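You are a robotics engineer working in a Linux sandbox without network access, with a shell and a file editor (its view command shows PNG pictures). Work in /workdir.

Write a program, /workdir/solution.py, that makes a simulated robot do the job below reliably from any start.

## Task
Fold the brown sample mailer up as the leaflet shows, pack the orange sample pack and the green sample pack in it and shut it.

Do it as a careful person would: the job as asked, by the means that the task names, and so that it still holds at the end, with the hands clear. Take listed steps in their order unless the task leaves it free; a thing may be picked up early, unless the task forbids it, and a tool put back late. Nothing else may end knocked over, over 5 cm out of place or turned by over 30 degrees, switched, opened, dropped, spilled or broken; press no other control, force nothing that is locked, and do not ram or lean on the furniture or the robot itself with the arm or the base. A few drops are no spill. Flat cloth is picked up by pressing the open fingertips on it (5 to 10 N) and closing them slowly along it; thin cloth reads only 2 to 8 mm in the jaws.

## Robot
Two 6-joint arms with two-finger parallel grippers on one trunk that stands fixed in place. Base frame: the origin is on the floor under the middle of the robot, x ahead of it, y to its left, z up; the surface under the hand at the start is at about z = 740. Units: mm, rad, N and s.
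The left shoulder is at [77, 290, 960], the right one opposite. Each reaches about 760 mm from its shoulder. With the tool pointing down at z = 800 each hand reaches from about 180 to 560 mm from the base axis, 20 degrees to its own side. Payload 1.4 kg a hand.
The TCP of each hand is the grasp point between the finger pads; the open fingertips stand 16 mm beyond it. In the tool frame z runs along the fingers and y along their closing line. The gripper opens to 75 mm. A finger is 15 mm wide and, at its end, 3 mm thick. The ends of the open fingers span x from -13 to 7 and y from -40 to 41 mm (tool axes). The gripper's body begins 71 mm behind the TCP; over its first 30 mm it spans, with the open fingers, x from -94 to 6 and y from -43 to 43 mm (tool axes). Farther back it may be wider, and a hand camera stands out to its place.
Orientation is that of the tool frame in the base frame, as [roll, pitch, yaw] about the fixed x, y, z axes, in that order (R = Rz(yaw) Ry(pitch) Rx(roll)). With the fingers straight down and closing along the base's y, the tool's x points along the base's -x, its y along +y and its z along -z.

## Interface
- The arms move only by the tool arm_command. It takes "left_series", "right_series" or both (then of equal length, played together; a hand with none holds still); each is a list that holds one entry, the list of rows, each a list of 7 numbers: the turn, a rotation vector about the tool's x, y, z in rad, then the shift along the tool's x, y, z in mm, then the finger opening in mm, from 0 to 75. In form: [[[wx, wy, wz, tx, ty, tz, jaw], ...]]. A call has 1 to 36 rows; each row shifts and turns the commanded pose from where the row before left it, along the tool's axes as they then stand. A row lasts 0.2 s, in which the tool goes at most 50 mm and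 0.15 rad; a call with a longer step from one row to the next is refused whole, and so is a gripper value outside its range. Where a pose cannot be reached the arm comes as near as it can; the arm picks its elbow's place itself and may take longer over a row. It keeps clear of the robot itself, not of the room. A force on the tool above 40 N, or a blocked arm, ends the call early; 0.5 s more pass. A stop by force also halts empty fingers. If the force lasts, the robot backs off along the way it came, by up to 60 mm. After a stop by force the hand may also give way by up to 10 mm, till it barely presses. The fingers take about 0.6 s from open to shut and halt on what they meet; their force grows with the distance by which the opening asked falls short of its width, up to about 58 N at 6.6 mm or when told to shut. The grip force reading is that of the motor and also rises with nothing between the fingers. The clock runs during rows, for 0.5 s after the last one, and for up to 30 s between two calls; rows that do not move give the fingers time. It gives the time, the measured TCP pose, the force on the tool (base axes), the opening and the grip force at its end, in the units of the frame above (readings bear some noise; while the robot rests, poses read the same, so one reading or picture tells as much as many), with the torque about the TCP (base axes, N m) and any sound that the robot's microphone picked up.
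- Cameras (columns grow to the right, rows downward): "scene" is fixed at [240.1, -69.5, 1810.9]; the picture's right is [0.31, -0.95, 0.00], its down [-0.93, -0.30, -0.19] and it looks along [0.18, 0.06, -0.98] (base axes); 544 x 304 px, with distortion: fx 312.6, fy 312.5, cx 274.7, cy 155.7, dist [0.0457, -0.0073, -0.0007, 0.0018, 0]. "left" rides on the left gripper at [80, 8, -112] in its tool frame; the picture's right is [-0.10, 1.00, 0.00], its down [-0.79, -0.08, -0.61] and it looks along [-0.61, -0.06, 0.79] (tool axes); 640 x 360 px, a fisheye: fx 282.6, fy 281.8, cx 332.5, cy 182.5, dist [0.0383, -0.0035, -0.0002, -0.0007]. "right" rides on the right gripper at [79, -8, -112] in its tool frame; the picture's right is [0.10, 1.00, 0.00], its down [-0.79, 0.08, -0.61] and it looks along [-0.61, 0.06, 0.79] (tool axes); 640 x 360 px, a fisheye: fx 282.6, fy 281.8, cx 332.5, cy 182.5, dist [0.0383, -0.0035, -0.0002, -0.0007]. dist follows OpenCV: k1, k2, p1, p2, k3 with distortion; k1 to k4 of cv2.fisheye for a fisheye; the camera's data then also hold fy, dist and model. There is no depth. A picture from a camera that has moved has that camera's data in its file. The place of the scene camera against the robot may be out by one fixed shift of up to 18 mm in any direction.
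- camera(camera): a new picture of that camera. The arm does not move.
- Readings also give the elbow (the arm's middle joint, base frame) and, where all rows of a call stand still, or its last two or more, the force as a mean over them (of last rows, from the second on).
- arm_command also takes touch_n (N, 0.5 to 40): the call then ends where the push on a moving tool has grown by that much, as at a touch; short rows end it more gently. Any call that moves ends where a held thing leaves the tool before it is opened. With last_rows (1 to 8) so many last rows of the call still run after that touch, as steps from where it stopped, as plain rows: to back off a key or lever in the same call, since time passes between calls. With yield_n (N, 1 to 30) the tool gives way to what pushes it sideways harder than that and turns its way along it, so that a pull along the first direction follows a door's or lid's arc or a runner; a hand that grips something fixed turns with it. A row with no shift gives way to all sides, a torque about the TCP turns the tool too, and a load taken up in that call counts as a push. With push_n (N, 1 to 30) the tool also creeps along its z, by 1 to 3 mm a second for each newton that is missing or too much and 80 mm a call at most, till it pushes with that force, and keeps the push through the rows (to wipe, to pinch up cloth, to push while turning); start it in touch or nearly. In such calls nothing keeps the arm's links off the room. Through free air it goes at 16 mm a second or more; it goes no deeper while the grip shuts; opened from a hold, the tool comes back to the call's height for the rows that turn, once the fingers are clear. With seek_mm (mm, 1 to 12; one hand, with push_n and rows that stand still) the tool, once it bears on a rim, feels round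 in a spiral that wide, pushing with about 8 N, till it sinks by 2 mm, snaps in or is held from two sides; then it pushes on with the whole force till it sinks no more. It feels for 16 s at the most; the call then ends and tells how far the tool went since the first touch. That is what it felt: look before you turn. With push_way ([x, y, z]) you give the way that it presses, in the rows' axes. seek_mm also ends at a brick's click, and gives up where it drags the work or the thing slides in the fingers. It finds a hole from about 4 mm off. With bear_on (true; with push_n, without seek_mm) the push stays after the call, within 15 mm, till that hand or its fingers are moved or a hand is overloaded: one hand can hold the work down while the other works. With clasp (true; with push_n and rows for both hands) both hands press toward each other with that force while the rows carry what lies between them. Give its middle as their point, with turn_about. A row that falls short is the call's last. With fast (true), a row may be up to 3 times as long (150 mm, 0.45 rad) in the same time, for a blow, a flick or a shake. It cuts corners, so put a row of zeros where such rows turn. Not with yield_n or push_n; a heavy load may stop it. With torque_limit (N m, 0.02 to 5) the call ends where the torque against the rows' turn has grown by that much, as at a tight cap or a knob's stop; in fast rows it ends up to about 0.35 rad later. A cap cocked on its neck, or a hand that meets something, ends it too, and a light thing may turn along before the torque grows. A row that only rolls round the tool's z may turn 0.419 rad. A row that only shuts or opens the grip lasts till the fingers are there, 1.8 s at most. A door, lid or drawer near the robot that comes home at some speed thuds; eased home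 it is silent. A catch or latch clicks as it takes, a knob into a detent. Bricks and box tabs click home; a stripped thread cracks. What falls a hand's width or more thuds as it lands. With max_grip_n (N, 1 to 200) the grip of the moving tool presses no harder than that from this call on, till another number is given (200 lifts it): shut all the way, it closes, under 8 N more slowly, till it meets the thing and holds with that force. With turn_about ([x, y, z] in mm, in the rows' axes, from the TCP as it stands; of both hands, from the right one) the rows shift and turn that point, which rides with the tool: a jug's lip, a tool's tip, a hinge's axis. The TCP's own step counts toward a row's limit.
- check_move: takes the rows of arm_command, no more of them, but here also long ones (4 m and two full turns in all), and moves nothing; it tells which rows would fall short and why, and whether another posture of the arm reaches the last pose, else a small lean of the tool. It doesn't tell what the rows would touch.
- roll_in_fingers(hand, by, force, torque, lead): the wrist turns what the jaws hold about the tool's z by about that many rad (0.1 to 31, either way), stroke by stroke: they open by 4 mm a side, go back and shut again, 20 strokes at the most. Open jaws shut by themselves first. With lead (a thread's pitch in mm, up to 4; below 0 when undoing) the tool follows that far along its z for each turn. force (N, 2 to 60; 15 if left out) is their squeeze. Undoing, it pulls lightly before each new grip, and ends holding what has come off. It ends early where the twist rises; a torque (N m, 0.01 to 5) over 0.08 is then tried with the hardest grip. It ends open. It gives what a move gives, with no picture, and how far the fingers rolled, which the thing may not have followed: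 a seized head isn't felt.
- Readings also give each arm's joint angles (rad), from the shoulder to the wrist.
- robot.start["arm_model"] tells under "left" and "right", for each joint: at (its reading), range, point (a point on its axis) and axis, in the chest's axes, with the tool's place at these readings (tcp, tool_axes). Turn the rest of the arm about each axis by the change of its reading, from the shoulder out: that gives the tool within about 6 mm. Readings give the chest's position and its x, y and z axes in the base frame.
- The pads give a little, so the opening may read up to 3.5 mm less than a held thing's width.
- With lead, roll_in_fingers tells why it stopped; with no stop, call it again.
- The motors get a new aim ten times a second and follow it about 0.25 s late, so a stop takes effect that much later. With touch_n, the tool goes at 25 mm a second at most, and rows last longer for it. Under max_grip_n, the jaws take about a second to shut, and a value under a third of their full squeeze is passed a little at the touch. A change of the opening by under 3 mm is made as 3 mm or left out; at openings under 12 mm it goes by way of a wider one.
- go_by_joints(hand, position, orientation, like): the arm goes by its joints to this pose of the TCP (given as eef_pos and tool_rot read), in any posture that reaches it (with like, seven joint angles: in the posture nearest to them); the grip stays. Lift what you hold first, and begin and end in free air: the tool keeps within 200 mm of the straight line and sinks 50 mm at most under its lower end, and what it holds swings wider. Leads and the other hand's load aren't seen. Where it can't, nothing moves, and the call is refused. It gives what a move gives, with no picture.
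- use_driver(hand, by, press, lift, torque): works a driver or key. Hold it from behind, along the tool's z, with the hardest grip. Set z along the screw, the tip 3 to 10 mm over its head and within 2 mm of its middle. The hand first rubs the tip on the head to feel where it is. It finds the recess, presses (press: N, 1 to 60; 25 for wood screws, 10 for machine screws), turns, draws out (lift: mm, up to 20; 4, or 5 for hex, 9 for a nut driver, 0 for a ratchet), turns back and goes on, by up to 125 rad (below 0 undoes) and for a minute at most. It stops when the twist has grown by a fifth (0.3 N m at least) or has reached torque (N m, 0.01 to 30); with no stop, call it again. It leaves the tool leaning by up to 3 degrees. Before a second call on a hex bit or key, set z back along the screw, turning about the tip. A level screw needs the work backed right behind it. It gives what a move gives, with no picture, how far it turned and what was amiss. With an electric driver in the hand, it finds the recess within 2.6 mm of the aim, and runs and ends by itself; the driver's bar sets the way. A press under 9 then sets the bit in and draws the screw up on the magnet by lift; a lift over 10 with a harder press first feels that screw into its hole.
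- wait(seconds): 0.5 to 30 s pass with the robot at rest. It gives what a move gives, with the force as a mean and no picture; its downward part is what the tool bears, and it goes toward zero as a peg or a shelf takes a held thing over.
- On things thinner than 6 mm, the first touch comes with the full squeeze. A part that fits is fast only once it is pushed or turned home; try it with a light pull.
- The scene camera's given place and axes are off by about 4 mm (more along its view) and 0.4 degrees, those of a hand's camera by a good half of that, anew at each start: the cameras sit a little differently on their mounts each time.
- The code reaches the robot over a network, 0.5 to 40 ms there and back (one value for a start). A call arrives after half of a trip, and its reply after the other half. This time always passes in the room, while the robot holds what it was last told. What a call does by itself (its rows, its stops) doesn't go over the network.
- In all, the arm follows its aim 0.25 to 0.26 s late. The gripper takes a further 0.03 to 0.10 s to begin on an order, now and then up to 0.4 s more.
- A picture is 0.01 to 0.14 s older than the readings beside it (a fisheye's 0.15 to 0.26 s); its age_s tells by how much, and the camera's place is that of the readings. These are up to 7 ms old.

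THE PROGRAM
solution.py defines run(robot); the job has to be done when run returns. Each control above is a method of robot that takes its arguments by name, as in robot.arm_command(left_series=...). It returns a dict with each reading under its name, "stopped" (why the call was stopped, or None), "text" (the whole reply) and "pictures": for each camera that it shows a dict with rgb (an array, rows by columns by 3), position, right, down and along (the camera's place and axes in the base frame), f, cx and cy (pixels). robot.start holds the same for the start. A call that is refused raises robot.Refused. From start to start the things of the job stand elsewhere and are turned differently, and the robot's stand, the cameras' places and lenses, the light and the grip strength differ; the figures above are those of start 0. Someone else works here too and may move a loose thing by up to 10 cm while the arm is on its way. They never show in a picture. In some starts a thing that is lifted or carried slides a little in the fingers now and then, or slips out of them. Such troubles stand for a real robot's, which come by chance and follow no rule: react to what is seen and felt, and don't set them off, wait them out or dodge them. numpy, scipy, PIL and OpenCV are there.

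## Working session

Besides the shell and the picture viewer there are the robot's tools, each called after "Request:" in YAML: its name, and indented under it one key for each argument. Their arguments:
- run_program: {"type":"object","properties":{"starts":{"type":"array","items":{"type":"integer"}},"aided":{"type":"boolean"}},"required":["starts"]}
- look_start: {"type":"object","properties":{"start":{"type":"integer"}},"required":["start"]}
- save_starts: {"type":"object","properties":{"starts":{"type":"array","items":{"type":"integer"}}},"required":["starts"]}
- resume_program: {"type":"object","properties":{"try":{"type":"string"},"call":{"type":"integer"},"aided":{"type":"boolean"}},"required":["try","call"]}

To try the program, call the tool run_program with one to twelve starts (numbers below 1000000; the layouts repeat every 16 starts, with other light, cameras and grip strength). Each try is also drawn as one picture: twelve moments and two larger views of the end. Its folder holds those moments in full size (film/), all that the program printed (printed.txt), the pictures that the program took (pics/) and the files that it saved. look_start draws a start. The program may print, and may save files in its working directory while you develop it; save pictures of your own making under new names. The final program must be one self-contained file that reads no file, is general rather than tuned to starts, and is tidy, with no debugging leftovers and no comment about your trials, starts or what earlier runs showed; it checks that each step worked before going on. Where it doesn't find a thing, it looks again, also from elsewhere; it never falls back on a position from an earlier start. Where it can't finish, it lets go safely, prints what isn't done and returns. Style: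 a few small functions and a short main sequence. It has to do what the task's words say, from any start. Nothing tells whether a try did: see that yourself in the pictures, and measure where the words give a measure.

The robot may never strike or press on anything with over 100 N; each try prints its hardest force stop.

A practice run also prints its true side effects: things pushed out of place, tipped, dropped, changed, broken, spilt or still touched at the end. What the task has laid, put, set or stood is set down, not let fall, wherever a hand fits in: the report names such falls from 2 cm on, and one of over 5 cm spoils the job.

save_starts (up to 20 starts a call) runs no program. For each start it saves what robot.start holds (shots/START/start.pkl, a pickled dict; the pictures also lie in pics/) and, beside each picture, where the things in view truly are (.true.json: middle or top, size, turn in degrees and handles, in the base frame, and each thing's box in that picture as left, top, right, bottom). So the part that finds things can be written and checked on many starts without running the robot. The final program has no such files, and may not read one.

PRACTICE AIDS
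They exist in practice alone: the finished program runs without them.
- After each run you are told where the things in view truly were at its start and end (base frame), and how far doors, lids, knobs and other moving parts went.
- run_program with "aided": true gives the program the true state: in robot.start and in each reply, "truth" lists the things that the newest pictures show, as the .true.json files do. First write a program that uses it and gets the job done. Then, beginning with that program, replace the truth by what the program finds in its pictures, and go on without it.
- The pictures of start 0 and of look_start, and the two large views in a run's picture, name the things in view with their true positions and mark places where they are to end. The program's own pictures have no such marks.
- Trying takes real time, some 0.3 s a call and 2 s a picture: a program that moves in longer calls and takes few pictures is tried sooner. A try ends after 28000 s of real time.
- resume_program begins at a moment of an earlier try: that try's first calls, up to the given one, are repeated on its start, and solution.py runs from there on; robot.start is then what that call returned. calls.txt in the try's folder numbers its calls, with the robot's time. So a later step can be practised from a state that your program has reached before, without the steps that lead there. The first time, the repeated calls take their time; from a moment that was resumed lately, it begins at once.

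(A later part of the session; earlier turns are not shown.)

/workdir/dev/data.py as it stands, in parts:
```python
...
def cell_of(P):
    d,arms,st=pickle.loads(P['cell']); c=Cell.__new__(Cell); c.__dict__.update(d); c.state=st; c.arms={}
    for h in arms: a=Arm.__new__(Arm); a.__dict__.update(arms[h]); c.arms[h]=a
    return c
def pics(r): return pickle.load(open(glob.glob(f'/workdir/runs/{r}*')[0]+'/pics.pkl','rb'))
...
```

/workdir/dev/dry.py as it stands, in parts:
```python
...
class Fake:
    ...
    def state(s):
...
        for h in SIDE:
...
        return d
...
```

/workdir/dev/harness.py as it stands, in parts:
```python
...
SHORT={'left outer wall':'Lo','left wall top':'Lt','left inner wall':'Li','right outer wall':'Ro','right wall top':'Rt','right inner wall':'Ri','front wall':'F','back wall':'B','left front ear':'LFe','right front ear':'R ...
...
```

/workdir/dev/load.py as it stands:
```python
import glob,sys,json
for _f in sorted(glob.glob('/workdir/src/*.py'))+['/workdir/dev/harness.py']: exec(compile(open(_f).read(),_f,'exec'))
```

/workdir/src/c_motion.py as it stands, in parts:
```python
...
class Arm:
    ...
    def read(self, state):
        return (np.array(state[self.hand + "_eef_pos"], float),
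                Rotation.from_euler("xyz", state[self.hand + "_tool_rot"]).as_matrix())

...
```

```bash
cd /workdir && cat src/c_motion.py dev/harness.py
```

```text
# ---------------------------------------------------------------- moving the hands

FRICTION = np.array([0.05, 0.27, 0.25, 0.52, 0.53, 0.5])
STIFFNESS = np.radians([240e3, 240e3, 240e3, 15e3, 15e3, 9e3])
FREE = np.zeros(6)


class Failed(Exception):
    pass


class Arm:
    """What one arm was last told, and how its true pose differs from the one that it reads."""

    def __init__(self, hand, state):
        self.hand, self.side = hand, SIDE[hand]
        self.flaws, self.mount = ERROR_MEAN.copy(), MOUNT[hand]
        self.jaw = float(np.clip(state[hand + "_finger_gap"], 0, 75))
        self.restart(state)

    def restart(self, state):
        self.told = self.read(state)
        self.q = joints_for(self.side, self.told)[0]
        self.lead, self.trim = np.zeros(6), np.zeros(3)
        self.aim, self.load = self.true(self.told), FREE

    def read(self, state):
        return (np.array(state[self.hand + "_eef_pos"], float),
                Rotation.from_euler("xyz", state[self.hand + "_tool_rot"]).as_matrix())

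    def error(self, pose):
        return error_modes(self.side, joints_for(self.side, pose)[0]) @ self.flaws

    def true(self, read):
        e = self.error(read)
        return read[0] + e[:3], turn(e[3:]) @ read[1]

    def reading_for(self, pose):
        read = pose
        for _ in range(2):
            e = self.error(read)
            read = pose[0] - e[:3], turn(-e[3:]) @ pose[1]
        return read

    def row(self, pose, jaw, load):
        """The next row toward a true pose; each joint is led by as much as friction and the load hold it back."""
        load = self.load + (load - self.load) / max(1, norm((load - self.load)[:3]) / 8)
        p, R = self.reading_for(pose)
        q = joints_for(self.side, (p + self.trim, R))[0]
        self.lead = np.clip(self.lead + (q - self.q) / 0.15, -1, 1)
        _, points, axes = chain(self.side, q)
        ahead = FRICTION * self.lead + np.c_[np.cross(axes, p - points), axes] @ load / STIFFNESS
        told = chain(self.side, np.clip(q + ahead, JOINT_MIN + 0.5, JOINT_MAX - 0.5))[0]
        shift, R = compose(inverse(self.told), told)
        w = turn_vector(R)
        shift, w = shift / max(1, norm(shift) / 49), w / max(1, norm(w) / 0.148)
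        self.told = compose(self.told, (shift, turn(w)))
        self.q, self.aim, self.jaw, self.load = q, pose, jaw, load
        return [float(x) for x in (*w, *shift, jaw)]


class Cell:
    """The two arms and the mailer's place. Hand poses are those of the fingertips' middle in the mailer frame."""

    def __init__(self, robot):
        self.robot, self.state = robot, robot.start
        self.arms = {hand: Arm(hand, robot.start) for hand in SIDE}
        self.place, self.angles, self.seen, self.locked, self.clicks = np.zeros(3), {}, {}, {}, 0
        self.scene = given_pose(robot.start["pictures"]["scene"]) if robot.start.get('pictures', {}).get('scene') else None  # DEV

    def frame(self):
        return frame(self.place)

    def shape(self):
        return np.r_[self.place, [self.angles.get(name, 0) for name in CREASES]]

    def to_base(self, p, R):
        return compose(self.frame(), (np.asarray(p, float) - R @ TIP, R))

    def from_base(self, pose):
        p, R = compose(inverse(self.frame()), pose)
        return p + R @ TIP, R

    def aim(self, hand):
        return self.from_base(self.arms[hand].aim)

    def tip(self, hand):
        arm = self.arms[hand]
        return self.from_base(arm.true(arm.read(self.state)))

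    def line(self, hand, stops, speed=100):
        """Rows' poses, openings and loads on straight lines through the stops."""
        arm, path = self.arms[hand], []
        (p0, R0), jaw0, load0 = self.aim(hand), arm.jaw, arm.load
        for p, R, jaw, load in stops:
            w, load = turn_vector(R0.T @ R), (load.reshape(2, 3) @ self.frame()[1].T).ravel()
            n = int(max(norm(p - p0) / (0.2 * speed), norm(w) / min(0.11, 0.002 * speed), norm((load - load0)[:3]) / 8))
            for t in np.arange(1, n + 2) / (n + 1):
                path.append((self.to_base(p0 + (p - p0) * t, R0 @ turn(w * t)), jaw0 + (jaw - jaw0) * t,
                             load0 + (load - load0) * t))
            p0, R0, jaw0, load0 = p, R, jaw, load
        return path

    def swing(self, hand, pose, jaw):
        """Rows' poses that go by the joints to a TCP pose in the base frame."""
        arm = self.arms[hand]
        q0, q1 = (joints_for(arm.side, arm.reading_for(p))[0] for p in (arm.aim, pose))
        n = 1
        while True:
            poses = [chain(arm.side, q0 + (q1 - q0) * i / n)[0] for i in range(n + 1)]
            longest = max(max(norm(a[0] - b[0]) / 38, norm(turn_vector(a[1].T @ b[1])) / 0.115)
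                          for a, b in zip(poses, poses[1:]))
            if longest <= 1:
                return [(arm.true(p), jaw, FREE) for p in poses[1:]]
            n = int(n * longest) + 1

    def play(self, paths, rest=0, **options):
        for hand, path in paths.items():
            for pose, _, _ in path:
                q, room = joints_for(SIDE[hand], self.arms[hand].reading_for(pose))
                if room < -12 and not getattr(self.robot.__class__, 'dry', 0):  # DEV
                    print("LIMIT", hand, q.round(), room.round(1), self.from_base(pose)[0].round())  # DEV
                    raise Failed("the %s hand does not reach there" % hand)
        first, n = 0, max(map(len, paths.values())) + rest
        while first < n:
            series = {hand + "_series": [[self.arms[hand].row(*path[min(i, len(path) - 1)])
                                          for i in range(first, min(n, first + 36))]] for hand, path in paths.items()}
            self.state = self.robot.arm_command(**series, **options)
            self.clicks += str(self.state.get("heard")).count("click")
            stop = self.state["stopped"] or ("out of reach" if "out of reach" in self.state["text"] else "")
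            for hand, arm in self.arms.items() if stop else ():
                paths.setdefault(hand, [(arm.aim, arm.jaw, arm.load)])
                arm.restart(self.state)
            if "left the tool" in stop:
                first += int(re.search(r"row (\d+)|$", stop).group(1) or 36)
                n = max(n, first + 4)
            elif stop:
                raise Failed("a move was stopped: " + stop)
            else:
                first += 36

    def go(self, hand, *stops, speed=100, rest=0, **options):
        self.play({hand: self.line(hand, stops, speed)}, rest, **options)

    def travel(self, rest=0, **stops):
        self.play({hand: self.swing(hand, self.to_base(p, R), jaw) for hand, (p, R, jaw, _) in stops.items()}, rest)

    def grip(self, hand, jaw, force=200):
        arm = self.arms[hand]
        self.play({hand: [(arm.aim, jaw, arm.load)]}, rest=2, max_grip_n=force)
        return self.state[hand + "_finger_gap"]

    def settle(self, hand, within=0.8, axes=(1, 1, 1)):
        """Trim the command till the fingertips rest where they are aimed."""
        arm = self.arms[hand]
        for _ in range(4):
            miss = (self.aim(hand)[0] - self.tip(hand)[0]) * axes
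            if norm(miss) < within:
                break
            arm.trim = np.clip(arm.trim + 0.9 * self.frame()[1] @ miss, -8, 8)
            self.play({hand: [(arm.aim, arm.jaw, arm.load)]}, rest=1)

    def picture(self, camera):
        return self.robot.camera(camera=camera)["pictures"][camera]

    def view(self, camera):
        arm = self.arms.get(camera)
        return self.picture(camera), compose(arm.true(arm.read(self.state)), arm.mount) if arm else self.scene, (1, 0.15)


def tool(yaw, pitch=0, roll=0):
    """Fingers down with the camera on the -u side, then leaned (pitch > 0: the tips toward the camera's side;
    roll > 0: the tips to the left as the camera sees it) and turned about the vertical."""
    return rz(yaw) @ rx(roll) @ ry(pitch) @ DOWN


def at(point, R, gap=0, finger=0, push=(0, 0, 0), shut=False):
    """A stop that puts a fingertip (finger: 1 or -1 along the tool's y, 0 for both) over the point with its lowest
    corner at the point's height, and pushes there with the given force."""
    tip = R @ [0, finger * (gap / 2 + 1.4), 0]
    sag = 6.5 * abs(R[2, 0]) + (1.4 if finger else gap / 2 + 2.8) * abs(R[2, 1])
    return np.add(point, [0, 0, sag]) - tip, R, 0 if shut else gap, np.r_[push, np.cross(tip + R @ TIP, push)]


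def watch_pose(hand):
    return np.array([400.0, 227 * SIDE[hand], 979]), tool(-90 * SIDE[hand], -28)


def watch(cell, *hands):
    cell.play({h: cell.swing(h, watch_pose(h), 75) for h in hands}, rest=2, max_grip_n=200)


def blank_from_above(cell):
    pic = cell.picture("scene")
    place, score = find_blank(pic, given_pose(pic))
    print('blank', place, score)  # DEV
    if score < 0.3:
        raise Failed("the flat mailer was not found")
    return pic, fit_mailer([(pic, given_pose(pic), (0, 0))], np.r_[place, [0] * len(CREASES)], np.r_[20, 20, 8, [0] * len(CREASES)], (6, 3, 2))[0][:3]


def calibrate(cell):
    watch(cell, *SIDE)
    pic, place = blank_from_above(cell)
    for _ in range(3):
        cell.place = before = place
        survey(cell)
        pic, place = blank_from_above(cell)
        if norm((place - before) * [1, 1, 3]) < 5:
            cell.scene = fit_mailer([(pic, given_pose(pic), (12, 0.5))], cell.shape(), 0, (10, 6, 3, 2))[1][0][1]
            return
    raise Failed("the mailer does not lie still")


def survey(cell):
    """Look at the flat blank from poses like those of the work; fit the arms' flaws and the blank's place."""
    shots = []
    for hand, arm in cell.arms.items():
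        s, taken = arm.side, [(cell.picture(hand), arm.read(cell.state))]
        for x, y, z, yaw, pitch, roll in ((520, 110, 120, -90, -20, 0), (400, 20, 100, -90, -30, 0), (300, -20, 100, -90, -10, 0),
                                          (400, 0, 130, 0, 0, 0), (420, 70, 90, 80, 35, 0), (420, 60, 110, 30, 0, -35),
                                          (390, 150, 110, 0, -25, -40), (400, 95, 120, 0, -40, 0), (370, 200, 80, 0, -5, 0)):
            cell.play({hand: cell.swing(hand, (np.array([x, y * s, TABLE + z]), tool(yaw * s, pitch, roll * s)), 75)}, rest=3)
            taken.append((cell.picture(hand), arm.read(cell.state)))
        watch(cell, hand)
        arm.mount = camera_mount(hand, [pic for pic, _ in taken])
        for pic, read in taken:
            shape, (view,) = fit_mailer([(pic, compose(arm.true(read), arm.mount), (20, 5))], cell.shape(), 0, (40, 25, 15, 8, 4, 2))
            matches = outline_matches(*view[:2], shape, 2)
            print(len(matches[0]), end=" ")  # DEV
            if len(matches[0]) > 90:
                shots.append((arm, pic, read, error_modes(s, joints_for(s, read)[0]), matches))
                adjust(cell, shots)


def adjust(cell, shots):
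    n = len(ERROR_MEAN)

    def flaws(x, arm):
        return ERROR_MEAN + ERROR_SPREAD * (x[3:3 + n] if arm.side > 0 else x[3 + n:])

    def residuals(x):
        out = []
        for arm, pic, read, modes, (_, points, uv, normals) in shots:
            e = modes @ flaws(x, arm)
            camera = compose((read[0] + e[:3], turn(e[3:]) @ read[1]), arm.mount)
            out.append(((project(pic, compose(inverse(frame(cell.place + 50 * x[:3])), camera), points) - uv) * normals).sum(1))
        return np.concatenate(out)

    x = robust_step(residuals, robust_step(residuals, np.zeros(3 + 2 * n), 10), 1.5)
    cell.place = cell.place + 50 * x[:3]
    for arm in cell.arms.values():
        read = arm.reading_for(arm.aim)
        arm.flaws = flaws(x, arm)
        arm.aim = arm.true(read)


def look(cell, *hands):
    """Bring these hands (both, if none is named) to their watch poses and measure the mailer's place and creases."""
    hands = hands or tuple(SIDE)
    watch(cell, *hands)
    if getattr(cell.robot.__class__, 'dry', 0): return  # DEV
    cell.free = hands  # DEV
    cell.angles.update(cell.locked)
    cell.seen.update(cell.locked)
    views, guess = [cell.view(camera) for camera in (*hands, "scene")], cell.shape()
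    worked = [i for i, name in enumerate(CREASES, 3) if cell.angles.get(name, 0) != cell.seen.get(name, 0)]
    spread = np.r_[20, 20, 8, np.where(abs(guess[3:]) > 3, 4, 1.0) * [name not in cell.locked for name in CREASES]]
    spread[worked] = 12
    shape, moved = fit_mailer(views, guess, spread)
    if support(shape, moved) < 80 * len(views):
        print('SEARCH', support(shape, moved))  # DEV
        starts = [guess + np.r_[x, y, yaw, [0] * len(CREASES)] for x in (-50, 0, 50) for y in (-50, 0, 50) for yaw in (-15, 0, 15)]
        shape, moved = max((fit_mailer(views, start, spread) for start in starts), key=lambda fit: support(*fit))
    for i in worked:
        trials = [np.r_[shape[:i], angle, shape[i + 1:]] for angle in range(-56, 130, 7)]
        best = max(trials, key=lambda trial: support(trial, moved, 4))
        if support(best, moved, 4) > support(shape, moved, 4) + 15:
            print('SCAN', CREASES[i - 3], shape[i].round(), best[i])  # DEV
            shape, moved = fit_mailer(views, best, spread, (7, 4, 2, 2))
    cell.place, cell.angles = shape[:3], dict(zip(CREASES, shape[3:]))
    cell.seen = dict(cell.angles)
    report_look(cell, guess, support(shape, moved), len(views))  # DEV

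# ================= DEV HARNESS
import pickle, base64, traceback
np.set_printoptions(precision=1, suppress=True, linewidth=200)
REF={'left outer wall':(0,98.2),'right outer wall':(0,-98.2),'back wall':(61.5,0),'front wall':(-61.5,0)}
SHORT={'left outer wall':'Lo','left wall top':'Lt','left inner wall':'Li','right outer wall':'Ro','right wall top':'Rt','right inner wall':'Ri','front wall':'F','back wall':'B','left front ear':'LFe','right front ear':'RFe','left back ear':'LBe','right back ear':'RBe','lid':'lid','left lid wing':'Lw','right lid wing':'Rw','tuck flap':'T'}
class Spy:
    def __init__(s, robot, n=0):
        s.r=robot; s.start=robot.start; s.n=n; s.Refused=robot.Refused; s.truth=robot.start.get('truth'); s.pics=[]; s.cell=None; s.log=[]
    def __getattr__(s, name):
        def f(**kw):
            r=getattr(s.r,name)(**kw); s.n+=1
            if r.get('truth'): s.truth=r['truth']
            for k in r:
                if not k.startswith(('left_','right_','chest','left joints','right joints')) and k not in('time','text','truth','pictures','stops so far') and not k.startswith('stopped in') and r[k] and 'left the tool' not in str(r[k]): print('  [call %d %s: %s]'%(s.n,k,str(r[k])[:62]))
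            for l in r.get('text','').split('\n'):
                if 0: print('  [call %d %s]'%(s.n,l[:150]))
            if name=='arm_command': s.log.append(dict(n=s.n,state={k:v for k,v in r.items() if k not in('pictures','text')},told={h:a.told for h,a in s.cell.arms.items()},hands=[k[:-7] for k in kw if 'series' in k]))
            if name=='camera':
                c=s.cell; h=kw['camera']
                s.pics.append(dict(n=s.n,cam=h,pic=r['pictures'][h],truth=r.get('truth'),cell=dump(c)))
            return r
        return f
def dump(c):
    d={k:v for k,v in c.__dict__.items() if k not in('robot','arms','state')}
    return pickle.dumps((d,{h:a.__dict__ for h,a in c.arms.items()},{k:v for k,v in c.state.items() if k not in('pictures','text','truth')}))
def true_place(truth):
    a=[];b=[]
    for t in truth or []:
        if t['name'][20:] in REF: a.append(REF[t['name'][20:]]); b.append(t['pivot'][:2])
        if t['name']=='brown sample mailer': m=t
    if not truth: return None
    if len(a)<3: return np.array([*m['centre'][:2],m['yaw']+90])
    a=np.array(a)@[1,1j];b=np.array(b)@[1,1j]; w=np.angle(((b-b.mean())*np.conj(a-a.mean())).sum()); c=b.mean()-np.exp(1j*w)*a.mean()
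    return np.array([c.real,c.imag,np.degrees(w)])
def angles(c):
    return {SHORT[t['name'][20:]]:t['now'] for t in c.robot.truth or [] if t['name'][20:] in SHORT}
def show(c, label='', hands=(), cams=()):
    for k in cams: c.picture(k)
    A=angles(c); m=[t for t in c.robot.truth or [] if t['name']=='brown sample mailer']
    s='%d %s:'%(c.robot.n,label)
    for h in hands:
        s+=' %s%s e%s f%s g%.0f/%.0f'%(h[0].upper(),c.tip(h)[0],c.tip(h)[0]-c.aim(h)[0],np.round(c.state[h+'_wrist_force']).astype(int),c.state[h+'_finger_gap'],c.state[h+'_grasp_force'])
    if m: s+=' |box %s z%d t%d|'%((true_place(c.robot.truth)-c.place-getattr(c,'gauge',0)),m[0]['centre'][2]-741,m[0]['tilt'])
    print(' '.join(s.split()),' '.join('%s=%d'%(k,A[k]) for k in SHORT.values() if k in A and abs(A[k])>0.9 and (k in ('lid','Lw','Rw','T') or c.angles.get('right inner',0)<80 or abs(A[k]-90)>3)))
def run_stages(robot, stages, saved=None):
    import contextlib
    with open('log.txt','w') as f, contextlib.redirect_stdout(f): run_stages_(robot,stages,saved)
    print(open('log.txt').read()[-200:])
def run_stages_(robot, stages, saved=None):
    spy=Spy(robot); c=Cell(spy); spy.cell=c; ck={}
    if saved:
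        n,blob=pickle.loads(base64.b64decode(saved)); d,arms,st=pickle.loads(blob)
        c.__dict__.update(d); spy.n=n; c.state=st
        for h in arms: c.arms[h].__dict__.update(arms[h])
    try:
        for name in stages:
            print('==',name,'call',spy.n,'t',c.state['time'])
            eval(name if '(' in name else name+'(c)')
            c.state=spy.wait(seconds=0.5)
            ck[name]=(spy.n,dump(c)); show(c,'after '+name)
    except Exception:
        print('\n'.join(l[:160] for l in traceback.format_exc().split('\n') if not l.startswith('    '))[-500:])
    pickle.dump(ck,open('ck.pkl','wb')); pickle.dump(spy.pics,open('pics.pkl','wb')); pickle.dump(spy.log,open('log.pkl','wb'))
def key(n):
    w=n.split(); return {'front':'F','back':'B','tuck':'T'}.get(n,n) if len(w)==1 else w[0][0].upper()+{'front':'Fe','back':'Be','wing':'w','outer':'o','rim':'t','inner':'i'}[w[1]]
def report_look(c,guess,sup,k):
    c.free=None; T=list({t['name']:t for P in c.robot.pics[-k:] for t in P['truth'] or []}.values()); c.robot.truth=T; A=angles(c)
    print(c.robot.n,'LOOK',c.place.round(),'moved',(c.place-guess[:3]).round(),'s%d'%sup,'err%s'%(true_place(T)-c.place-c.gauge) if T else '',' '.join('%s=%d%s'%(key(n),round(a),'(%d)'%round(A[key(n)]) if key(n) in A and abs(A[key(n)]-a)>(1.2 if n in('front','back') else 4) else '') for n,a in c.angles.items() if abs(a)>4 and (abs(a-90)>6 or n in('front','back','lid','tuck') or 'wing' in n) or abs(A.get(key(n),a)-a)>6))
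```

```bash
cd /workdir && grep -A40 "== latchL" runs/108_start0/log.txt | sed -E 's/ (RFe|RBe|Ri|Lw|Rw|lid|T)=-?[0-9]+//g' | cut -c1-200 | head -30; cat dev/lv.py; ls dev
```

```text
== latchL call 378 t 609.8
24 30 382 pressed 7: L[29. 91.7 14.8] e[5. 0.2 2.5] f[-9 3 30] g19/2 |box [-0.2 -0.4 -0.6] z0 t0| Lo=89 Lt=76 Li=94 F=87 B=90 LFe=89 LBe=89
384 j14: L[28.4 93.1 14.6] e[ 4.4 -0.9 2.3] f[-10 4 28] g15/8 |box [-0.2 -0.4 -0.6] z0 t0| Lo=89 Lt=72 Li=99 F=87 B=90 LFe=89 LBe=89
386 j0: L[28.7 95.2 16. ] e[ 4.7 -0.8 3.7] f[-5 2 23] g9/34 |box [-0.2 -0.4 -0.6] z0 t0| Lo=89 Lt=71 Li=108 F=87 B=90 LFe=89 LBe=89
388 j10: L[28.8 94. 16.3] e[ 4.8 -2. 4. ] f[-4 4 24] g10/8 |box [-0.2 -0.4 -0.6] z0 t0| Lo=90 Lt=68 Li=109 F=87 B=90 LFe=90 LBe=90
390 j13: L[28.6 93. 16.1] e[ 4.6 -1.5 3.8] f[-5 4 25] g13/1 |box [-0.2 -0.4 -0.6] z0 t0| Lo=90 Lt=69 Li=109 F=87 B=90 LFe=89 LBe=89
392 j0: L[28.8 94.2 16. ] e[ 4.8 -1.8 3.7] f[-5 3 26] g9/40 |box [-0.2 -0.4 -0.6] z0 t0| Lo=90 Lt=70 Li=109 F=87 B=90 LFe=89 LBe=89
394 j11: L[29.1 93.8 16.4] e[ 5.1 -1.7 4.1] f[-6 4 26] g11/2 |box [-0.2 -0.4 -0.6] z0 t0| Lo=90 Lt=69 Li=109 F=87 B=90 LFe=89 LBe=89
396 j14: L[28.6 93.5 15.3] e[ 4.6 -0.5 3. ] f[-7 5 26] g14/1 |box [-0.2 -0.4 -0.6] z0 t0| Lo=90 Lt=68 Li=109 F=87 B=90 LFe=90 LBe=90
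29 398 pressed 7: L[29.5 91.1 15.8] e[ 5.5 -0.4 3.5] f[-8 4 29] g20/1 |box [-0.2 -0.4 -0.6] z0 t0| Lo=90 Lt=68 Li=109 F=87 B=90 LFe=90 LBe=90
400 j14: L[29.9 93.1 17.1] e[ 5.9 -0.9 4.8] f[-6 1 26] g15/1 |box [-0.2 -0.4 -0.6] z0 t0| Lo=90 Lt=68 Li=109 F=87 B=90 LFe=90 LBe=90
402 j0: L[30.2 95.9 17.5] e[ 6.2 -0.1 5.2] f[-5 1 18] g8/40 |box [-0.2 -0.4 -0.6] z0 t0| Lo=90 Lt=69 Li=110 F=87 B=90 LFe=89 LBe=89
404 j10: L[29.4 94.2 17.2] e[ 5.4 -1.8 4.9] f[-3 2 18] g10/5 |box [-0.2 -0.4 -0.6] z0 t0| Lo=89 Lt=69 Li=109 F=87 B=90 LFe=89 LBe=89
406 j13: L[28.8 92.3 16.3] e[ 4.8 -2.2 4. ] f[-4 3 22] g13/1 |box [-0.2 -0.4 -0.6] z0 t0| Lo=89 Lt=69 Li=109 F=87 B=90 LFe=89 LBe=89
408 j0: L[28.5 94.1 16.3] e[ 4.5 -1.9 4. ] f[ 1 1 21] g9/38 |box [-0.2 -0.4 -0.6] z0 t0| Lo=90 Lt=69 Li=110 F=87 B=90 LFe=89 LBe=89
410 j11: L[29.8 94.1 16.4] e[ 5.8 -1.4 4.1] f[-4 4 24] g11/1 |box [-0.2 -0.4 -0.6] z0 t0| Lo=90 Lt=68 Li=109 F=87 B=90 LFe=90 LBe=90
412 j14: L[28.7 91.8 16. ] e[ 4.7 -2.2 3.7] f[-5 4 25] g14/1 |box [-0.2 -0.4 -0.6] z0 t0| Lo=90 Lt=68 Li=109 F=87 B=90 LFe=89 LBe=89
26 28 30 416 pressed 12: L[27.9 92. 12.1] e[3.9 0.5 1.2] f[-6 3 30] g20/3 |box [-0.2 -0.4 -0.6] z0 t0| Lo=90 Lt=68 Li=109 F=87 B=90 LFe=90 LBe=90
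418 j14: L[26.8 96.3 11.3] e[2.8 2.3 0.4] f[-5 2 28] g15/1 |box [-0.2 -0.4 -0.6] z0 t0| Lo=90 Lt=68 Li=109 F=87 B=90 LFe=90 LBe=90
420 j0: L[26.5 96.2 12.8] e[2.5 0.2 1.9] f[-2 4 27] g9/39 |box [-0.2 -0.4 -0.6] z0 t0| Lo=90 Lt=69 Li=110 F=87 B=90 LFe=89 LBe=89
422 j10: L[27.6 95.4 13. ] e[ 3.6 -0.6 2.1] f[-5 3 27] g10/6 |box [-0.2 -0.4 -0.6] z0 t0| Lo=90 Lt=68 Li=109 F=87 B=90 LFe=89 LBe=89
424 j13: L[26.4 94.1 11.5] e[ 2.4 -0.4 0.6] f[-3 3 27] g13/1 |box [-0.2 -0.4 -0.6] z0 t0| Lo=89 Lt=69 Li=108 F=87 B=90 LFe=89 LBe=89
426 j0: L[25.3 96.8 11.3] e[1.3 0.8 0.4] f[-1 2 27] g9/38 |box [-0.2 -0.4 -0.6] z0 t0| Lo=90 Lt=70 Li=110 F=87 B=90 LFe=89 LBe=89
428 j11: L[26.8 95. 12.2] e[ 2.8 -0.5 1.3] f[-3 2 28] g11/2 |box [-0.2 -0.4 -0.6] z0 t0| Lo=90 Lt=69 Li=109 F=87 B=90 LFe=89 LBe=89
430 j14: L[26.2 93.4 11.3] e[ 2.2 -0.6 0.4] f[-2 2 27] g14/1 |box [-0.2 -0.4 -0.6] z0 t0| Lo=89 Lt=69 Li=108 F=87 B=90 LFe=89 LBe=89
Traceback (most recent call last):
  File "solution.py", line 715, in run_stages_
  File "<string>", line 1, in <module>
  File "solution.py", line 965, in latchL
  File "solution.py", line 835, in latch
# lv.py run n... : pictures with the fitted model (state after the look)
exec(open('/workdir/dev/data.py').read())
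Ps=pics(sys.argv[1]); ims=[]
for n in map(int,sys.argv[2:]):
    i=[k for k,P in enumerate(Ps) if P['n']==abs(n)][0]; P=Ps[i]; c=cell_of(P); pic=P['pic']; a=c.arms.get(P['cam']); cam=compose(a.true(a.read(c.state)),a.mount) if a else c.scene
    im=pic['rgb'][...,::-1].copy()
    if n>0:
        nx=[cell_of(Q) for Q in Ps[i:] if not getattr(cell_of(Q),'free',None)][0]; shape=np.r_[nx.place,[nx.seen.get(k,0) for k in CREASES]]
        shape,(v,)=fit_mailer([(pic,cam,(1,.15))],shape,0,(3,2)); im=draw(pic,v[1],shape); print(n,support(shape,[v]))
    ims.append(cv2.resize(im,(640,360)))
while len(ims)%2: ims.append(ims[0]*0)
cv2.imwrite('/workdir/v/a.png',np.vstack([np.hstack(ims[i:i+2]) for i in range(0,len(ims),2)]))
Q.py
base0.py
bot.py
build.py
c1.py
c2.py
c3.py
c4.py
c5.py
calerr.py
calview.py
cam.py
colS.pkl
crop.py
data.py
dry.py
e.py
end.py
exp.py
exp_old.py
exp_v1.py
fit0.py
flex.py
harness.py
k1.py
k2.py
kin.py
lay.py
load.py
lv.py
model.py
mont.py
obs.pkl
p.py
p.sh
packs.py
packs2.py
pk.py
pk2.py
pk3.py
q.py
range.py
src_v1
t1.py
t10.py
t11.py
t2.py
t3.py
t4.py
t5.py
t6.py
t7.py
t8.py
t9.py
tidy.py
tr.py
v1.py
v2.py
```

```bash
cd /workdir && cat dev/tr.py dev/data.py | head -60; cat dev/dry.py
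```

```text
# tr.py run lo hi hand : tip (mailer frame) and force after each call
exec(open('/workdir/dev/data.py').read())
r,lo,hi,h=sys.argv[1],int(sys.argv[2]),int(sys.argv[3]),sys.argv[4]; Ps=pics(r)
for l in pickle.load(open(glob.glob(f'/workdir/runs/{r}*')[0]+'/log.pkl','rb')):
    if lo<=l['n']<=hi:
        c=cell_of(([P for P in Ps if P['n']>l['n']] or Ps[-1:])[0]); c.state=l['state']; print(l['n'],c.state['time'],c.tip(h)[0].round(),'told',c.from_base(c.arms[h].true(l['told'][h]))[0].round(),c.state[h+'_wrist_force'],c.state[h+'_finger_gap'],c.state['stopped'] or '')
exec(open('/workdir/dev/load.py').read()); exec(open('/workdir/dev/harness.py').read())
import sys,glob
def cell_of(P):
    d,arms,st=pickle.loads(P['cell']); c=Cell.__new__(Cell); c.__dict__.update(d); c.state=st; c.arms={}
    for h in arms: a=Arm.__new__(Arm); a.__dict__.update(arms[h]); c.arms[h]=a
    return c
def pics(r): return pickle.load(open(glob.glob(f'/workdir/runs/{r}*')[0]+'/pics.pkl','rb'))
def key(n):
    w=n.split(); return {'front':'F','back':'B','tuck':'T'}.get(n,n) if len(w)==1 else w[0][0].upper()+{'front':'Fe','back':'Be','wing':'w','outer':'o','rim':'t','inner':'i'}[w[1]]
def looks(r):
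    A={}; grp=[]
    for P in pics(r):
        A.update({SHORT[t['name'][20:]]:t['now'] for t in P['truth'] or [] if t['name'][20:] in SHORT})
        c=cell_of(P)
        if getattr(c,'free',None):
            grp.append(P)
            if P['cam']=='scene':
                T=list({t['name']:t for Q in grp for t in Q['truth']}.values())
                yield c,grp,np.r_[true_place(T),[A.get(key(n),0) for n in CREASES]]; grp=[]
def draw(pic,cam,state,sc=1):
    im=cv2.resize(pic['rgb'][...,::-1],None,fx=sc,fy=sc,interpolation=cv2.INTER_CUBIC)
    for u,v in project(pic,cam,folded(state,OWNER,EDGE_POINTS-[0,0,1.5])): cv2.circle(im,(int((u+.5)*sc),int((v+.5)*sc)),0,(255,0,0),-1)
    for u,v in outline_matches(pic,cam,state,2)[2]: cv2.circle(im,(int((u+.5)*sc),int((v+.5)*sc)),1,(0,0,255),-1)
    return im
# ideal robot; prints limits and clearances.  usage: dry.py x y yaw stage...
exec(open('/workdir/dev/load.py').read()); exec(open('/workdir/dev/model.py').read()); exec(open('/workdir/dev/exp.py').read())
import collections
GRID={}
for _n,(_,_,_,_o) in PANELS.items():
    _o=np.array(_o,np.float32); _g=[(u,v,1.5) for u in np.arange(-130,305,9.) for v in np.arange(-230,231,9.) if cv2.pointPolygonTest(_o,(u,v),False)>0]
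    GRID[_n]=np.r_[np.array(_g).reshape(-1,3),EDGE_POINTS[OWNER==list(PANELS).index(_n)]]
class Fake:
    Refused=Exception; truth=None; n=0; dry=True; cell=None
    def __init__(s):
        s.pose={h:(np.array([290.0,420*SIDE[h],970]),DOWN) for h in SIDE}; s.jaw={h:75 for h in SIDE}; s.t=0; s.start=s.state(); s.worst={}
    def state(s):
        d={'stopped':None,'heard':'click','time':s.t,'text':'','pictures':{k:None for k in('left','right','scene')}}
        for h in SIDE:
            d[h+'_eef_pos']=s.pose[h][0]; d[h+'_tool_rot']=Rotation.from_matrix(s.pose[h][1]).as_euler('xyz'); d[h+'_finger_gap']=max(15,s.jaw[h]); d[h+'_wrist_force']=[0,0,0]
        return d
    def arm_command(s,**kw):
        hs=[h for h in SIDE if h+'_series' in kw]; s.n+=1; s.t+=0.5; c=s.cell
        P={n:compose(c.frame(),p) for n,p in fold(getattr(c,'angles',{})).items() if n}; X={n:GRID[n]@P[n][1].T+P[n][0] for n in P}; X={n:x for n,x in X.items() if x[:,2].max()>TABLE+8}
        for i in range(len(kw[hs[0]+'_series'][0])):
            s.t+=0.2; w={}
            for h in hs:
                r=kw[h+'_series'][0][i]; s.pose[h]=compose(s.pose[h],(np.array(r[3:6]),turn(r[:3]))); s.jaw[h]=r[6]
                w['body']=min(w.get('body',999),body_gap(SIDE[h],s.pose[h],r[6])); w['room'+h[0]]=joints_for(SIDE[h],s.pose[h])[1]
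                true=c.arms[h].last=c.arms[h].aims.pop(0); w['table']=min(w.get('table',999),table_gap(SIDE[h],true,r[6])+6)
                a,b,rad=arm_caps(SIDE[h],true,r[6]); w['tips']=min(w.get('tips',999),a[:4,2].min()-TABLE+9)
                for n,x in X.items():
                    D=segd(a[:,None],b[:,None],x[None],x[None])-rad[:,None]; k=D.min(1).argmin()
                    w[h[0]+('fin' if k<6 else 'cam' if k in(11,12) else 'body')+':'+n]=D.min()+9
            w['arm']=arm_gap(s.pose['left'],s.jaw['left'],s.pose['right'],s.jaw['right'])
            w['armtrue']=arm_gap(*[x for h in SIDE for x in (getattr(c.arms[h],'last',c.arms[h].aim),s.jaw[h])])
            for k in w: s.worst[k]=min(s.worst.get(k,999),w[k])
        return s.state()
    def wait(s,seconds): s.t+=seconds; return s.state()
    def camera(s,camera): return s.state()
_row=Arm.row
def row(s,pose,jaw,load): s.__dict__.setdefault('aims',[]).append(pose); return _row(s,pose,jaw,load)
Arm.row=row
Cell.settle=lambda *a,**k:None
def show(c,label='',hands=(),cams=()):
    bad={k:int(v)-9*(':' in k)-6*(k=='table') for k,v in c.robot.worst.items() if v<(12 if k[:4]!='room' else 5)}
    if bad: print(label,str(bad).replace("'",''))
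    c.robot.worst={}
def angles(c): return collections.defaultdict(float)
def dry(stages,place=None,saved=None):
    c=Cell(Fake()); c.robot.cell=c
    if saved:
        n,blob=pickle.loads(base64.b64decode(saved)); d,arms,st=pickle.loads(blob); c.__dict__.update(d)
        for h in arms: c.arms[h].__dict__.update(arms[h]); c.robot.pose[h]=c.arms[h].told; c.robot.jaw[h]=c.arms[h].jaw
        c.state=c.robot.state()
    else: c.place=np.array(place,float)
    for name in stages: eval(name if '(' in name else name+'(c)'); show(c,'end '+name)
    print('time',round(c.robot.t))
if __name__=='__main__': dry(sys.argv[4:],sys.argv[1:4])
```

```bash
cd /workdir && python3 dev/lv.py 108_start0 -382 -420 && python3 - <<'E'
import pickle,numpy as np
np.set_printoptions(precision=2,suppress=True)
for run,lo,hi,h in(('108_start0',379,431,'left'),('108_start6',387,401,'left'),('108_start6',420,431,'right')):
    print(run,h)
    for L in pickle.load(open(f'/workdir/runs/{run}/log.pkl','rb')):
        if lo<=L['n']<=hi:
            s=L['state']; F=np.array(s[h+'_wrist_force']); T=np.array(s[h+'_ft_torque'])
            print(L['n'],F,T,'lever',round(T[1]*1000/max(F[2],1)))
E
```

```text
108_start0 left
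379 [-6.9  3.4 13. ] [0.09 0.27 0.05] lever 21
380 [-9.   4.1 24.4] [ 0.04  1.   -0.1 ] lever 41
381 [-9.1  3.1 29.9] [ 0.03  1.28 -0.03] lever 43
383 [-10.4   4.4  28. ] [-0.06  0.95  0.15] lever 34
385 [-5.2  1.7 23.3] [0.2  1.11 0.22] lever 48
387 [-4.5  4.1 24.5] [-0.31  1.15 -0.42] lever 47
389 [-5.2  4.4 25.4] [-0.04  1.21 -0.17] lever 48
391 [-4.6  2.6 25.7] [-0.01  1.73 -0.22] lever 67
393 [-6.1  3.7 25.8] [-0.06  1.25 -0.1 ] lever 48
395 [-7.1  4.6 26.4] [-0.05  1.18 -0.16] lever 45
397 [-8.1  3.6 29. ] [-0.02  1.19 -0.18] lever 41
399 [-5.7  1.  25.9] [ 0.04  1.26 -0.04] lever 49
401 [-5.3  1.  18. ] [-0.01  0.1  -0.05] lever 6
403 [-3.3  1.7 17.7] [0.02 0.64 0.08] lever 36
405 [-4.4  3.  22.1] [ 0.01  1.01 -0.12] lever 46
407 [ 1.1  0.6 21.4] [ 0.19  2.06 -0.08] lever 96
409 [-4.1  3.8 23.6] [-0.08  1.08 -0.12] lever 46
411 [-5.4  4.4 24.7] [-0.03  1.16 -0.15] lever 47
413 [-4.7  3.4 25.5] [ 0.06  1.16 -0.19] lever 45
414 [-7.4  5.4 28.1] [-0.02  1.24 -0.17] lever 44
415 [-5.7  3.3 30.5] [-0.03  1.4  -0.18] lever 46
417 [-4.8  2.4 28.1] [ 0.02  1.37 -0.02] lever 49
419 [-2.5  3.5 27.2] [-0.05  1.13 -0.3 ] lever 42
421 [-4.9  3.1 27.1] [-0.02  1.11 -0.06] lever 41
423 [-3.4  2.9 27.3] [-0.01  1.18 -0.12] lever 43
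425 [-1.4  1.8 27. ] [-0.05  1.46 -0.21] lever 54
427 [-3.3  2.3 27.7] [-0.07  1.34 -0.08] lever 48
429 [-2.3  2.3 27.4] [-0.02  1.27 -0.13] lever 46
108_start6 left
387 [-4.1  2.7 14.5] [ 0.03  0.64 -0.11] lever 44
388 [-5.4  2.6 15.4] [ 0.03  0.57 -0.06] lever 37
389 [-5.8  2.5 24.2] [ 0.04  1.1  -0.12] lever 45
391 [-4.   1.6 18.8] [-0.18  0.6   0.06] lever 32
393 [ 1.  -2.  16.5] [0.46 1.42 0.29] lever 86
395 [-1.1  1.  16.9] [-0.08  0.78 -0.08] lever 46
397 [-3.   1.5 19.3] [-0.01  0.89 -0.09] lever 46
398 [-8.8  3.6 24.3] [-0.04  0.99 -0.27] lever 41
399 [-5.9  1.1 19.6] [0.16 1.2  0.01] lever 61
108_start6 right
420 [-6.8 -3.5 16.1] [-0.09  0.6   0.06] lever 37
421 [-6.2  0.1 18.4] [-0.25  0.88 -0.14] lever 48
422 [-6.6  0.  20.4] [-0.34  0.82 -0.22] lever 40
423 [-6.6  0.1 23.4] [-0.42  0.76 -0.39] lever 32
425 [-3.6 -0.4  8.2] [-0.19  0.64 -0.16] lever 78
426 [-3.   0.5 22.9] [-0.27  1.08 -0.18] lever 47
428 [-2.9 -0.8 24.8] [-0.33  1.23 -0.17] lever 50
429 [-8.1 -5.1 23.1] [-0.19  0.97 -0.05] lever 42
430 [-3.5 -0.5 18.7] [-0.19  1.11 -0.14] lever 59
```

View /workdir/v/a.png

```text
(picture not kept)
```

```bash
cd /workdir && cat > dev/tab.py <<'E'
exec(open('/workdir/dev/data.py').read())
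def tabs(r):
    for P in pics(r):
        A={SHORT[t['name'][20:]]:t['now'] for t in P['truth'] or [] if t['name'][20:] in SHORT}
        for S,h in(('L','left'),('R','right')):
            if all(S+k in A for k in 'oti') and A[S+'o']+A[S+'t']+A[S+'i']>255 and A[S+'t']>55:
                a=np.radians(np.cumsum([A[S+k] for k in 'oti'])); L=np.array([62.8,7,63]); c=cell_of(P)
                yield P['n'],S,98.2+L@np.cos(a),1.5+L@np.sin(a),A,c.state[h+'_finger_gap'],c.state[h+'_grasp_force'],c.state[h+'_wrist_force'][2]
if __name__=='__main__':
  for r in sys.argv[1:]:
    print('#',r); done=set()
    for n,S,v,z,A,g,f,F in tabs(r):
        if S in done: continue
        print(n,S,'v%.2f z%.2f'%(v,z),'g%.1f/%.0f F%.0f'%(g,f,F),*[A.get(k) for k in (S+'o',S+'t',S+'i',S+'Fe',S+'Be')])
        if z<1.8: done.add(S)
E
python3 dev/tab.py 108_start0 108_start6 | head -50; grep -l "latchL" runs/*/log.txt | tail -12
```

```text
# 108_start0
382 L v80.70 z4.03 g18.8/2 F30 89.6 76.0 94.2 89.7 89.7
384 L v83.64 z4.01 g15.4/8 F28 89.4 72.9 99.9 89.7 89.7
386 L v91.77 z3.50 g8.7/34 F23 89.9 71.8 108.4 89.6 89.6
388 L v90.12 z3.79 g10.4/8 F24 90.4 68.8 109.8 90.7 90.5
390 L v90.00 z3.80 g13.4/1 F25 90.0 69.3 109.2 89.6 89.6
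392 L v91.69 z3.58 g8.7/40 F26 90.3 70.7 109.4 89.9 89.9
394 L v89.67 z3.80 g10.9/2 F26 90.3 69.0 109.2 89.9 89.8
396 L v89.67 z3.79 g14.3/1 F26 90.4 68.9 109.3 90.0 90.0
398 L v89.67 z3.79 g19.6/1 F29 90.4 68.9 109.3 90.0 90.0
400 L v89.68 z3.80 g14.6/1 F26 90.4 68.8 109.4 90.8 90.5
402 L v91.74 z3.71 g8.4/40 F18 90.3 69.6 110.5 89.9 89.8
404 L v89.89 z3.80 g10.1/5 F18 89.9 69.4 109.0 89.7 89.6
406 L v90.00 z3.80 g13.4/1 F22 89.9 69.4 109.1 89.6 89.6
408 L v91.73 z3.69 g8.7/38 F21 90.1 69.9 110.2 89.7 89.7
410 L v89.90 z3.80 g10.9/1 F24 90.4 68.8 109.6 90.0 90.0
412 L v90.01 z3.80 g14.3/1 F25 90.3 68.9 109.6 89.9 89.9
416 L v89.90 z3.80 g19.6/3 F30 90.4 68.8 109.6 90.0 90.0
418 L v89.90 z3.80 g14.6/1 F28 90.4 68.8 109.6 90.8 90.6
420 L v91.73 z3.68 g8.7/39 F27 90.3 69.8 110.3 89.9 89.9
422 L v89.90 z3.80 g10.4/6 F27 90.3 68.9 109.5 89.9 89.9
424 L v89.78 z3.79 g13.4/1 F27 89.9 69.5 108.8 89.6 89.6
426 L v91.72 z3.65 g8.7/38 F27 90.3 70.1 110.0 89.9 89.9
428 L v89.78 z3.78 g10.9/2 F28 90.2 69.2 109.1 89.8 89.7
430 L v89.66 z3.79 g14.0/1 F27 89.9 69.6 108.6 89.6 89.6
# 108_start6
390 L v80.15 z4.05 g19.1/1 F24 89.8 76.2 93.5 90.5 90.0
392 L v82.63 z4.03 g15.8/12 F19 89.5 73.7 98.2 90.5 90.0
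394 L v91.73 z3.37 g8.8/33 F16 89.9 72.9 107.3 89.6 89.6
396 L v91.28 z2.32 g10.4/0 F17 90.4 81.2 98.8 90.4 90.4
400 L v91.64 z1.31 g8.8/38 F20 89.9 90.0 90.4 89.6 89.6
424 R v80.66 z4.36 g19.0/1 F23 89.1 74.7 95.4 89.5 89.5
427 R v91.64 z1.32 g14.4/0 F23 89.6 90.2 90.2 89.5 89.5
runs/106_start10/log.txt
runs/107_start10/log.txt
runs/108_start0/log.txt
runs/108_start6/log.txt
```

```bash
cd /workdir && grep -A14 "^def latch" dev/exp_v1.py | head -40; cat dev/build.py; python3 dev/tab.py $(grep -l "== latch" runs/*/log.txt | cut -d/ -f2 | head -8) 2>&1 | cut -c1-50 | head -70
```

```text
def latch(c,h):
    s=SIDE[h]; o=OTHER[h]; P=lambda *a:astride(s,*a); c.clicks=0
    c.go(h,P(16,0,13),P(14,3,19),speed=20,rest=1,max_grip_n=200)
    z,f=13,5
    while f<22:
        c.go(h,P(z,f,19),speed=20,rest=2); print(round(c.state[h+'_wrist_force'][2]),end=' ')
        if c.state[h+'_wrist_force'][2]>23 and f>10: break
        z,f=z-0.7,f+3
    show(c,'pressed',[h],[o])
    for j in (14,10,14,10,14,10,14):
        c.go(h,P(z,f,j),speed=20,rest=3); show(c,'j%d'%j,[h],[o])
        if c.clicks: break
    c.go(h,P(9,3,14)); c.go(h,P(9,3,0),rest=2,max_grip_n=25); show(c,'holds',[h],[o]); c.angles.update({h+' outer':90,h+' rim':90,h+' inner':90})
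def astride(s,z,f,j): return np.array([24,(101-max(j,10)/2)*s,z]),tool(0,-47),j,np.array([0,0,-f,0,0,0.])
def away(c,h):
# usage: build.py [-r rundir stage] stage1 stage2 ...
import sys,glob,pickle,base64,os
a=sys.argv[1:]; saved=None
if a[0]=='-r':
    ck=pickle.load(open(glob.glob(f'runs/{a[1]}*')[0]+'/ck.pkl','rb')); print('resume',os.path.basename(glob.glob(f'runs/{a[1]}*')[0]),'call',ck[a[2]][0])
    saved=base64.b64encode(pickle.dumps(ck[a[2]])).decode(); a=a[3:]
ALL='prepare drag recal inner_pinches front0 back1 back2 front1 earsR earsL true_up rollL latchL rollR latchR packs tuck bend_wings shut home'.split()
if ':' in a[0]: i,j=a[0].split(':'); a=ALL[ALL.index(i or ALL[0]):ALL.index(j or ALL[-1])+1]+a[1:]
s=''.join(open(f).read() for f in sorted(glob.glob('src/*.py'))+['dev/harness.py','dev/exp.py'])
s+=f'\ndef run(robot):\n    run_stages(robot,{a!r},{saved!r})\n'
compile(s,'solution.py','exec'); open('solution.py','w').write(s)
if not os.environ.get('NODRY'):
    G={'__name__':'x'}; exec(open('dev/dry.py').read(),G); G['dry']([k for k in a if k not in('prepare','recal')],(380,0,0),saved)
# 106_start10
394 L v80.47 z4.05 g18.9/2 F27 89.4 76.7 93.3 90.0
396 L v83.64 z3.99 g15.0/12 F22 89.5 72.8 100.0 89
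398 L v91.79 z3.56 g8.8/36 F21 89.9 71.3 108.9 89.
400 L v91.68 z3.56 g8.8/36 F19 89.9 71.3 108.8 89.
402 L v91.79 z3.54 g8.8/36 F19 89.9 71.4 108.8 89.
404 L v91.68 z3.54 g8.8/37 F19 89.9 71.4 108.7 89.
406 L v90.11 z3.79 g13.6/1 F25 90.0 69.3 109.3 89.
409 L v90.11 z3.78 g18.9/0 F28 89.9 69.5 109.1 89.
411 L v90.11 z3.80 g14.0/1 F27 89.9 69.4 109.2 90.
413 L v91.72 z3.66 g8.8/37 F26 90.1 70.2 109.9 89.
415 L v91.72 z3.65 g8.8/37 F26 90.0 70.4 109.7 89.
417 L v91.71 z3.64 g8.8/37 F25 90.0 70.5 109.6 89.
419 L v91.71 z3.64 g8.8/37 F26 90.0 70.5 109.6 89.
421 L v90.11 z3.79 g13.6/0 F27 89.8 69.6 109.0 89.
424 L v90.00 z3.79 g18.9/1 F31 89.9 69.5 109.0 89.
426 L v90.00 z3.79 g14.0/0 F27 89.9 69.5 109.0 89.
428 L v91.73 z3.68 g8.8/37 F25 90.0 70.1 110.0 89.
430 L v91.62 z3.68 g8.8/37 F26 90.0 70.1 109.9 89.
432 L v91.72 z3.67 g8.8/36 F26 90.0 70.2 109.9 89.
434 L v91.72 z3.66 g8.8/36 F26 90.0 70.3 109.8 89.
436 L v90.00 z3.79 g13.6/0 F26 89.9 69.5 109.0 89.
439 L v90.11 z3.78 g18.9/1 F33 90.0 69.4 109.2 89.
441 L v90.00 z3.79 g14.0/1 F33 89.9 69.5 109.0 89.
443 L v91.72 z3.65 g8.8/37 F30 90.0 70.4 109.7 89.
445 L v91.71 z3.64 g8.8/36 F30 90.0 70.5 109.6 89.
447 L v91.71 z3.63 g8.8/36 F31 90.0 70.6 109.5 89.
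449 L v91.71 z3.63 g8.8/36 F28 90.0 70.6 109.5 89.
451 L v90.11 z3.78 g13.6/1 F33 89.9 69.5 109.1 89.
# 107_start10
394 L v80.58 z4.03 g18.9/1 F28 89.4 76.7 93.4 90.0
396 L v83.75 z3.99 g15.0/12 F22 89.5 72.7 100.2 89
398 L v83.86 z3.99 g15.0/6 F21 89.4 72.8 100.2 89.
400 L v83.87 z3.98 g15.0/6 F24 89.8 72.0 101.0 89.
402 L v84.99 z3.97 g14.0/9 F20 89.5 71.6 102.4 89.
404 L v81.28 z3.96 g16.8/26 F27 90.5 73.6 97.1 92.
406 L v82.29 z3.98 g16.1/16 F20 89.9 73.6 98.0 91.
408 L v82.42 z3.99 g16.1/15 F26 90.4 72.2 99.5 91.
410 L v82.52 z4.01 g16.1/6 F21 89.9 73.1 98.7 91.2
412 L v82.99 z3.97 g15.7/15 F23 90.4 71.7 100.5 91
414 L v91.66 z3.50 g8.8/36 F25 90.0 71.7 108.4 89.
416 L v91.70 z2.24 g9.8/4 F18 90.3 82.0 98.4 89.9 
419 L v91.75 z1.33 g8.8/27 F14 89.9 89.9 90.6 89.6
443 R v80.05 z4.03 g19.2/3 F28 90.4 74.9 94.7 90.0
445 R v82.52 z4.00 g15.7/16 F28 90.0 72.9 98.9 91.
447 R v82.61 z4.01 g16.1/7 F21 89.3 74.3 97.6 89.5
449 R v83.10 z3.99 g15.0/13 F24 90.2 71.9 100.4 89
451 R v83.99 z4.01 g14.7/10 F21 89.6 72.1 101.0 89
453 R v84.01 z3.97 g15.0/6 F24 90.4 70.7 102.4 90.
455 R v86.58 z3.93 g12.6/16 F23 89.9 69.9 105.5 90
457 R v86.59 z3.92 g14.3/4 F26 90.4 69.1 106.3 90.
459 R v87.15 z3.90 g12.6/5 F23 90.4 68.9 107.0 91.
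461 R v87.14 z3.89 g14.3/3 F27 90.4 69.0 106.9 90.
463 R v91.75 z3.44 g8.8/37 F24 89.9 72.3 107.9 89.
465 R v91.37 z2.24 g10.1/0 F17 90.0 82.3 97.8 89.7
468 R v91.75 z1.29 g8.8/32 F22 90.1 90.0 90.5 89.7
# 108_start0
382 L v80.70 z4.03 g18.8/2 F30 89.6 76.0 94.2 89.7
384 L v83.64 z4.01 g15.4/8 F28 89.4 72.9 99.9 89.7
386 L v91.77 z3.50 g8.7/34 F23 89.9 71.8 108.4 89.
388 L v90.12 z3.79 g10.4/8 F24 90.4 68.8 109.8 90.
390 L v90.00 z3.80 g13.4/1 F25 90.0 69.3 109.2 89.
392 L v91.69 z3.58 g8.7/40 F26 90.3 70.7 109.4 89.
394 L v89.67 z3.80 g10.9/2 F26 90.3 69.0 109.2 89.
396 L v89.67 z3.79 g14.3/1 F26 90.4 68.9 109.3 90.
398 L v89.67 z3.79 g19.6/1 F29 90.4 68.9 109.3 90.
400 L v89.68 z3.80 g14.6/1 F26 90.4 68.8 109.4 90.
402 L v91.74 z3.71 g8.4/40 F18 90.3 69.6 110.5 89.
404 L v89.89 z3.80 g10.1/5 F18 89.9 69.4 109.0 89.
406 L v90.00 z3.80 g13.4/1 F22 89.9 69.4 109.1 89.
```

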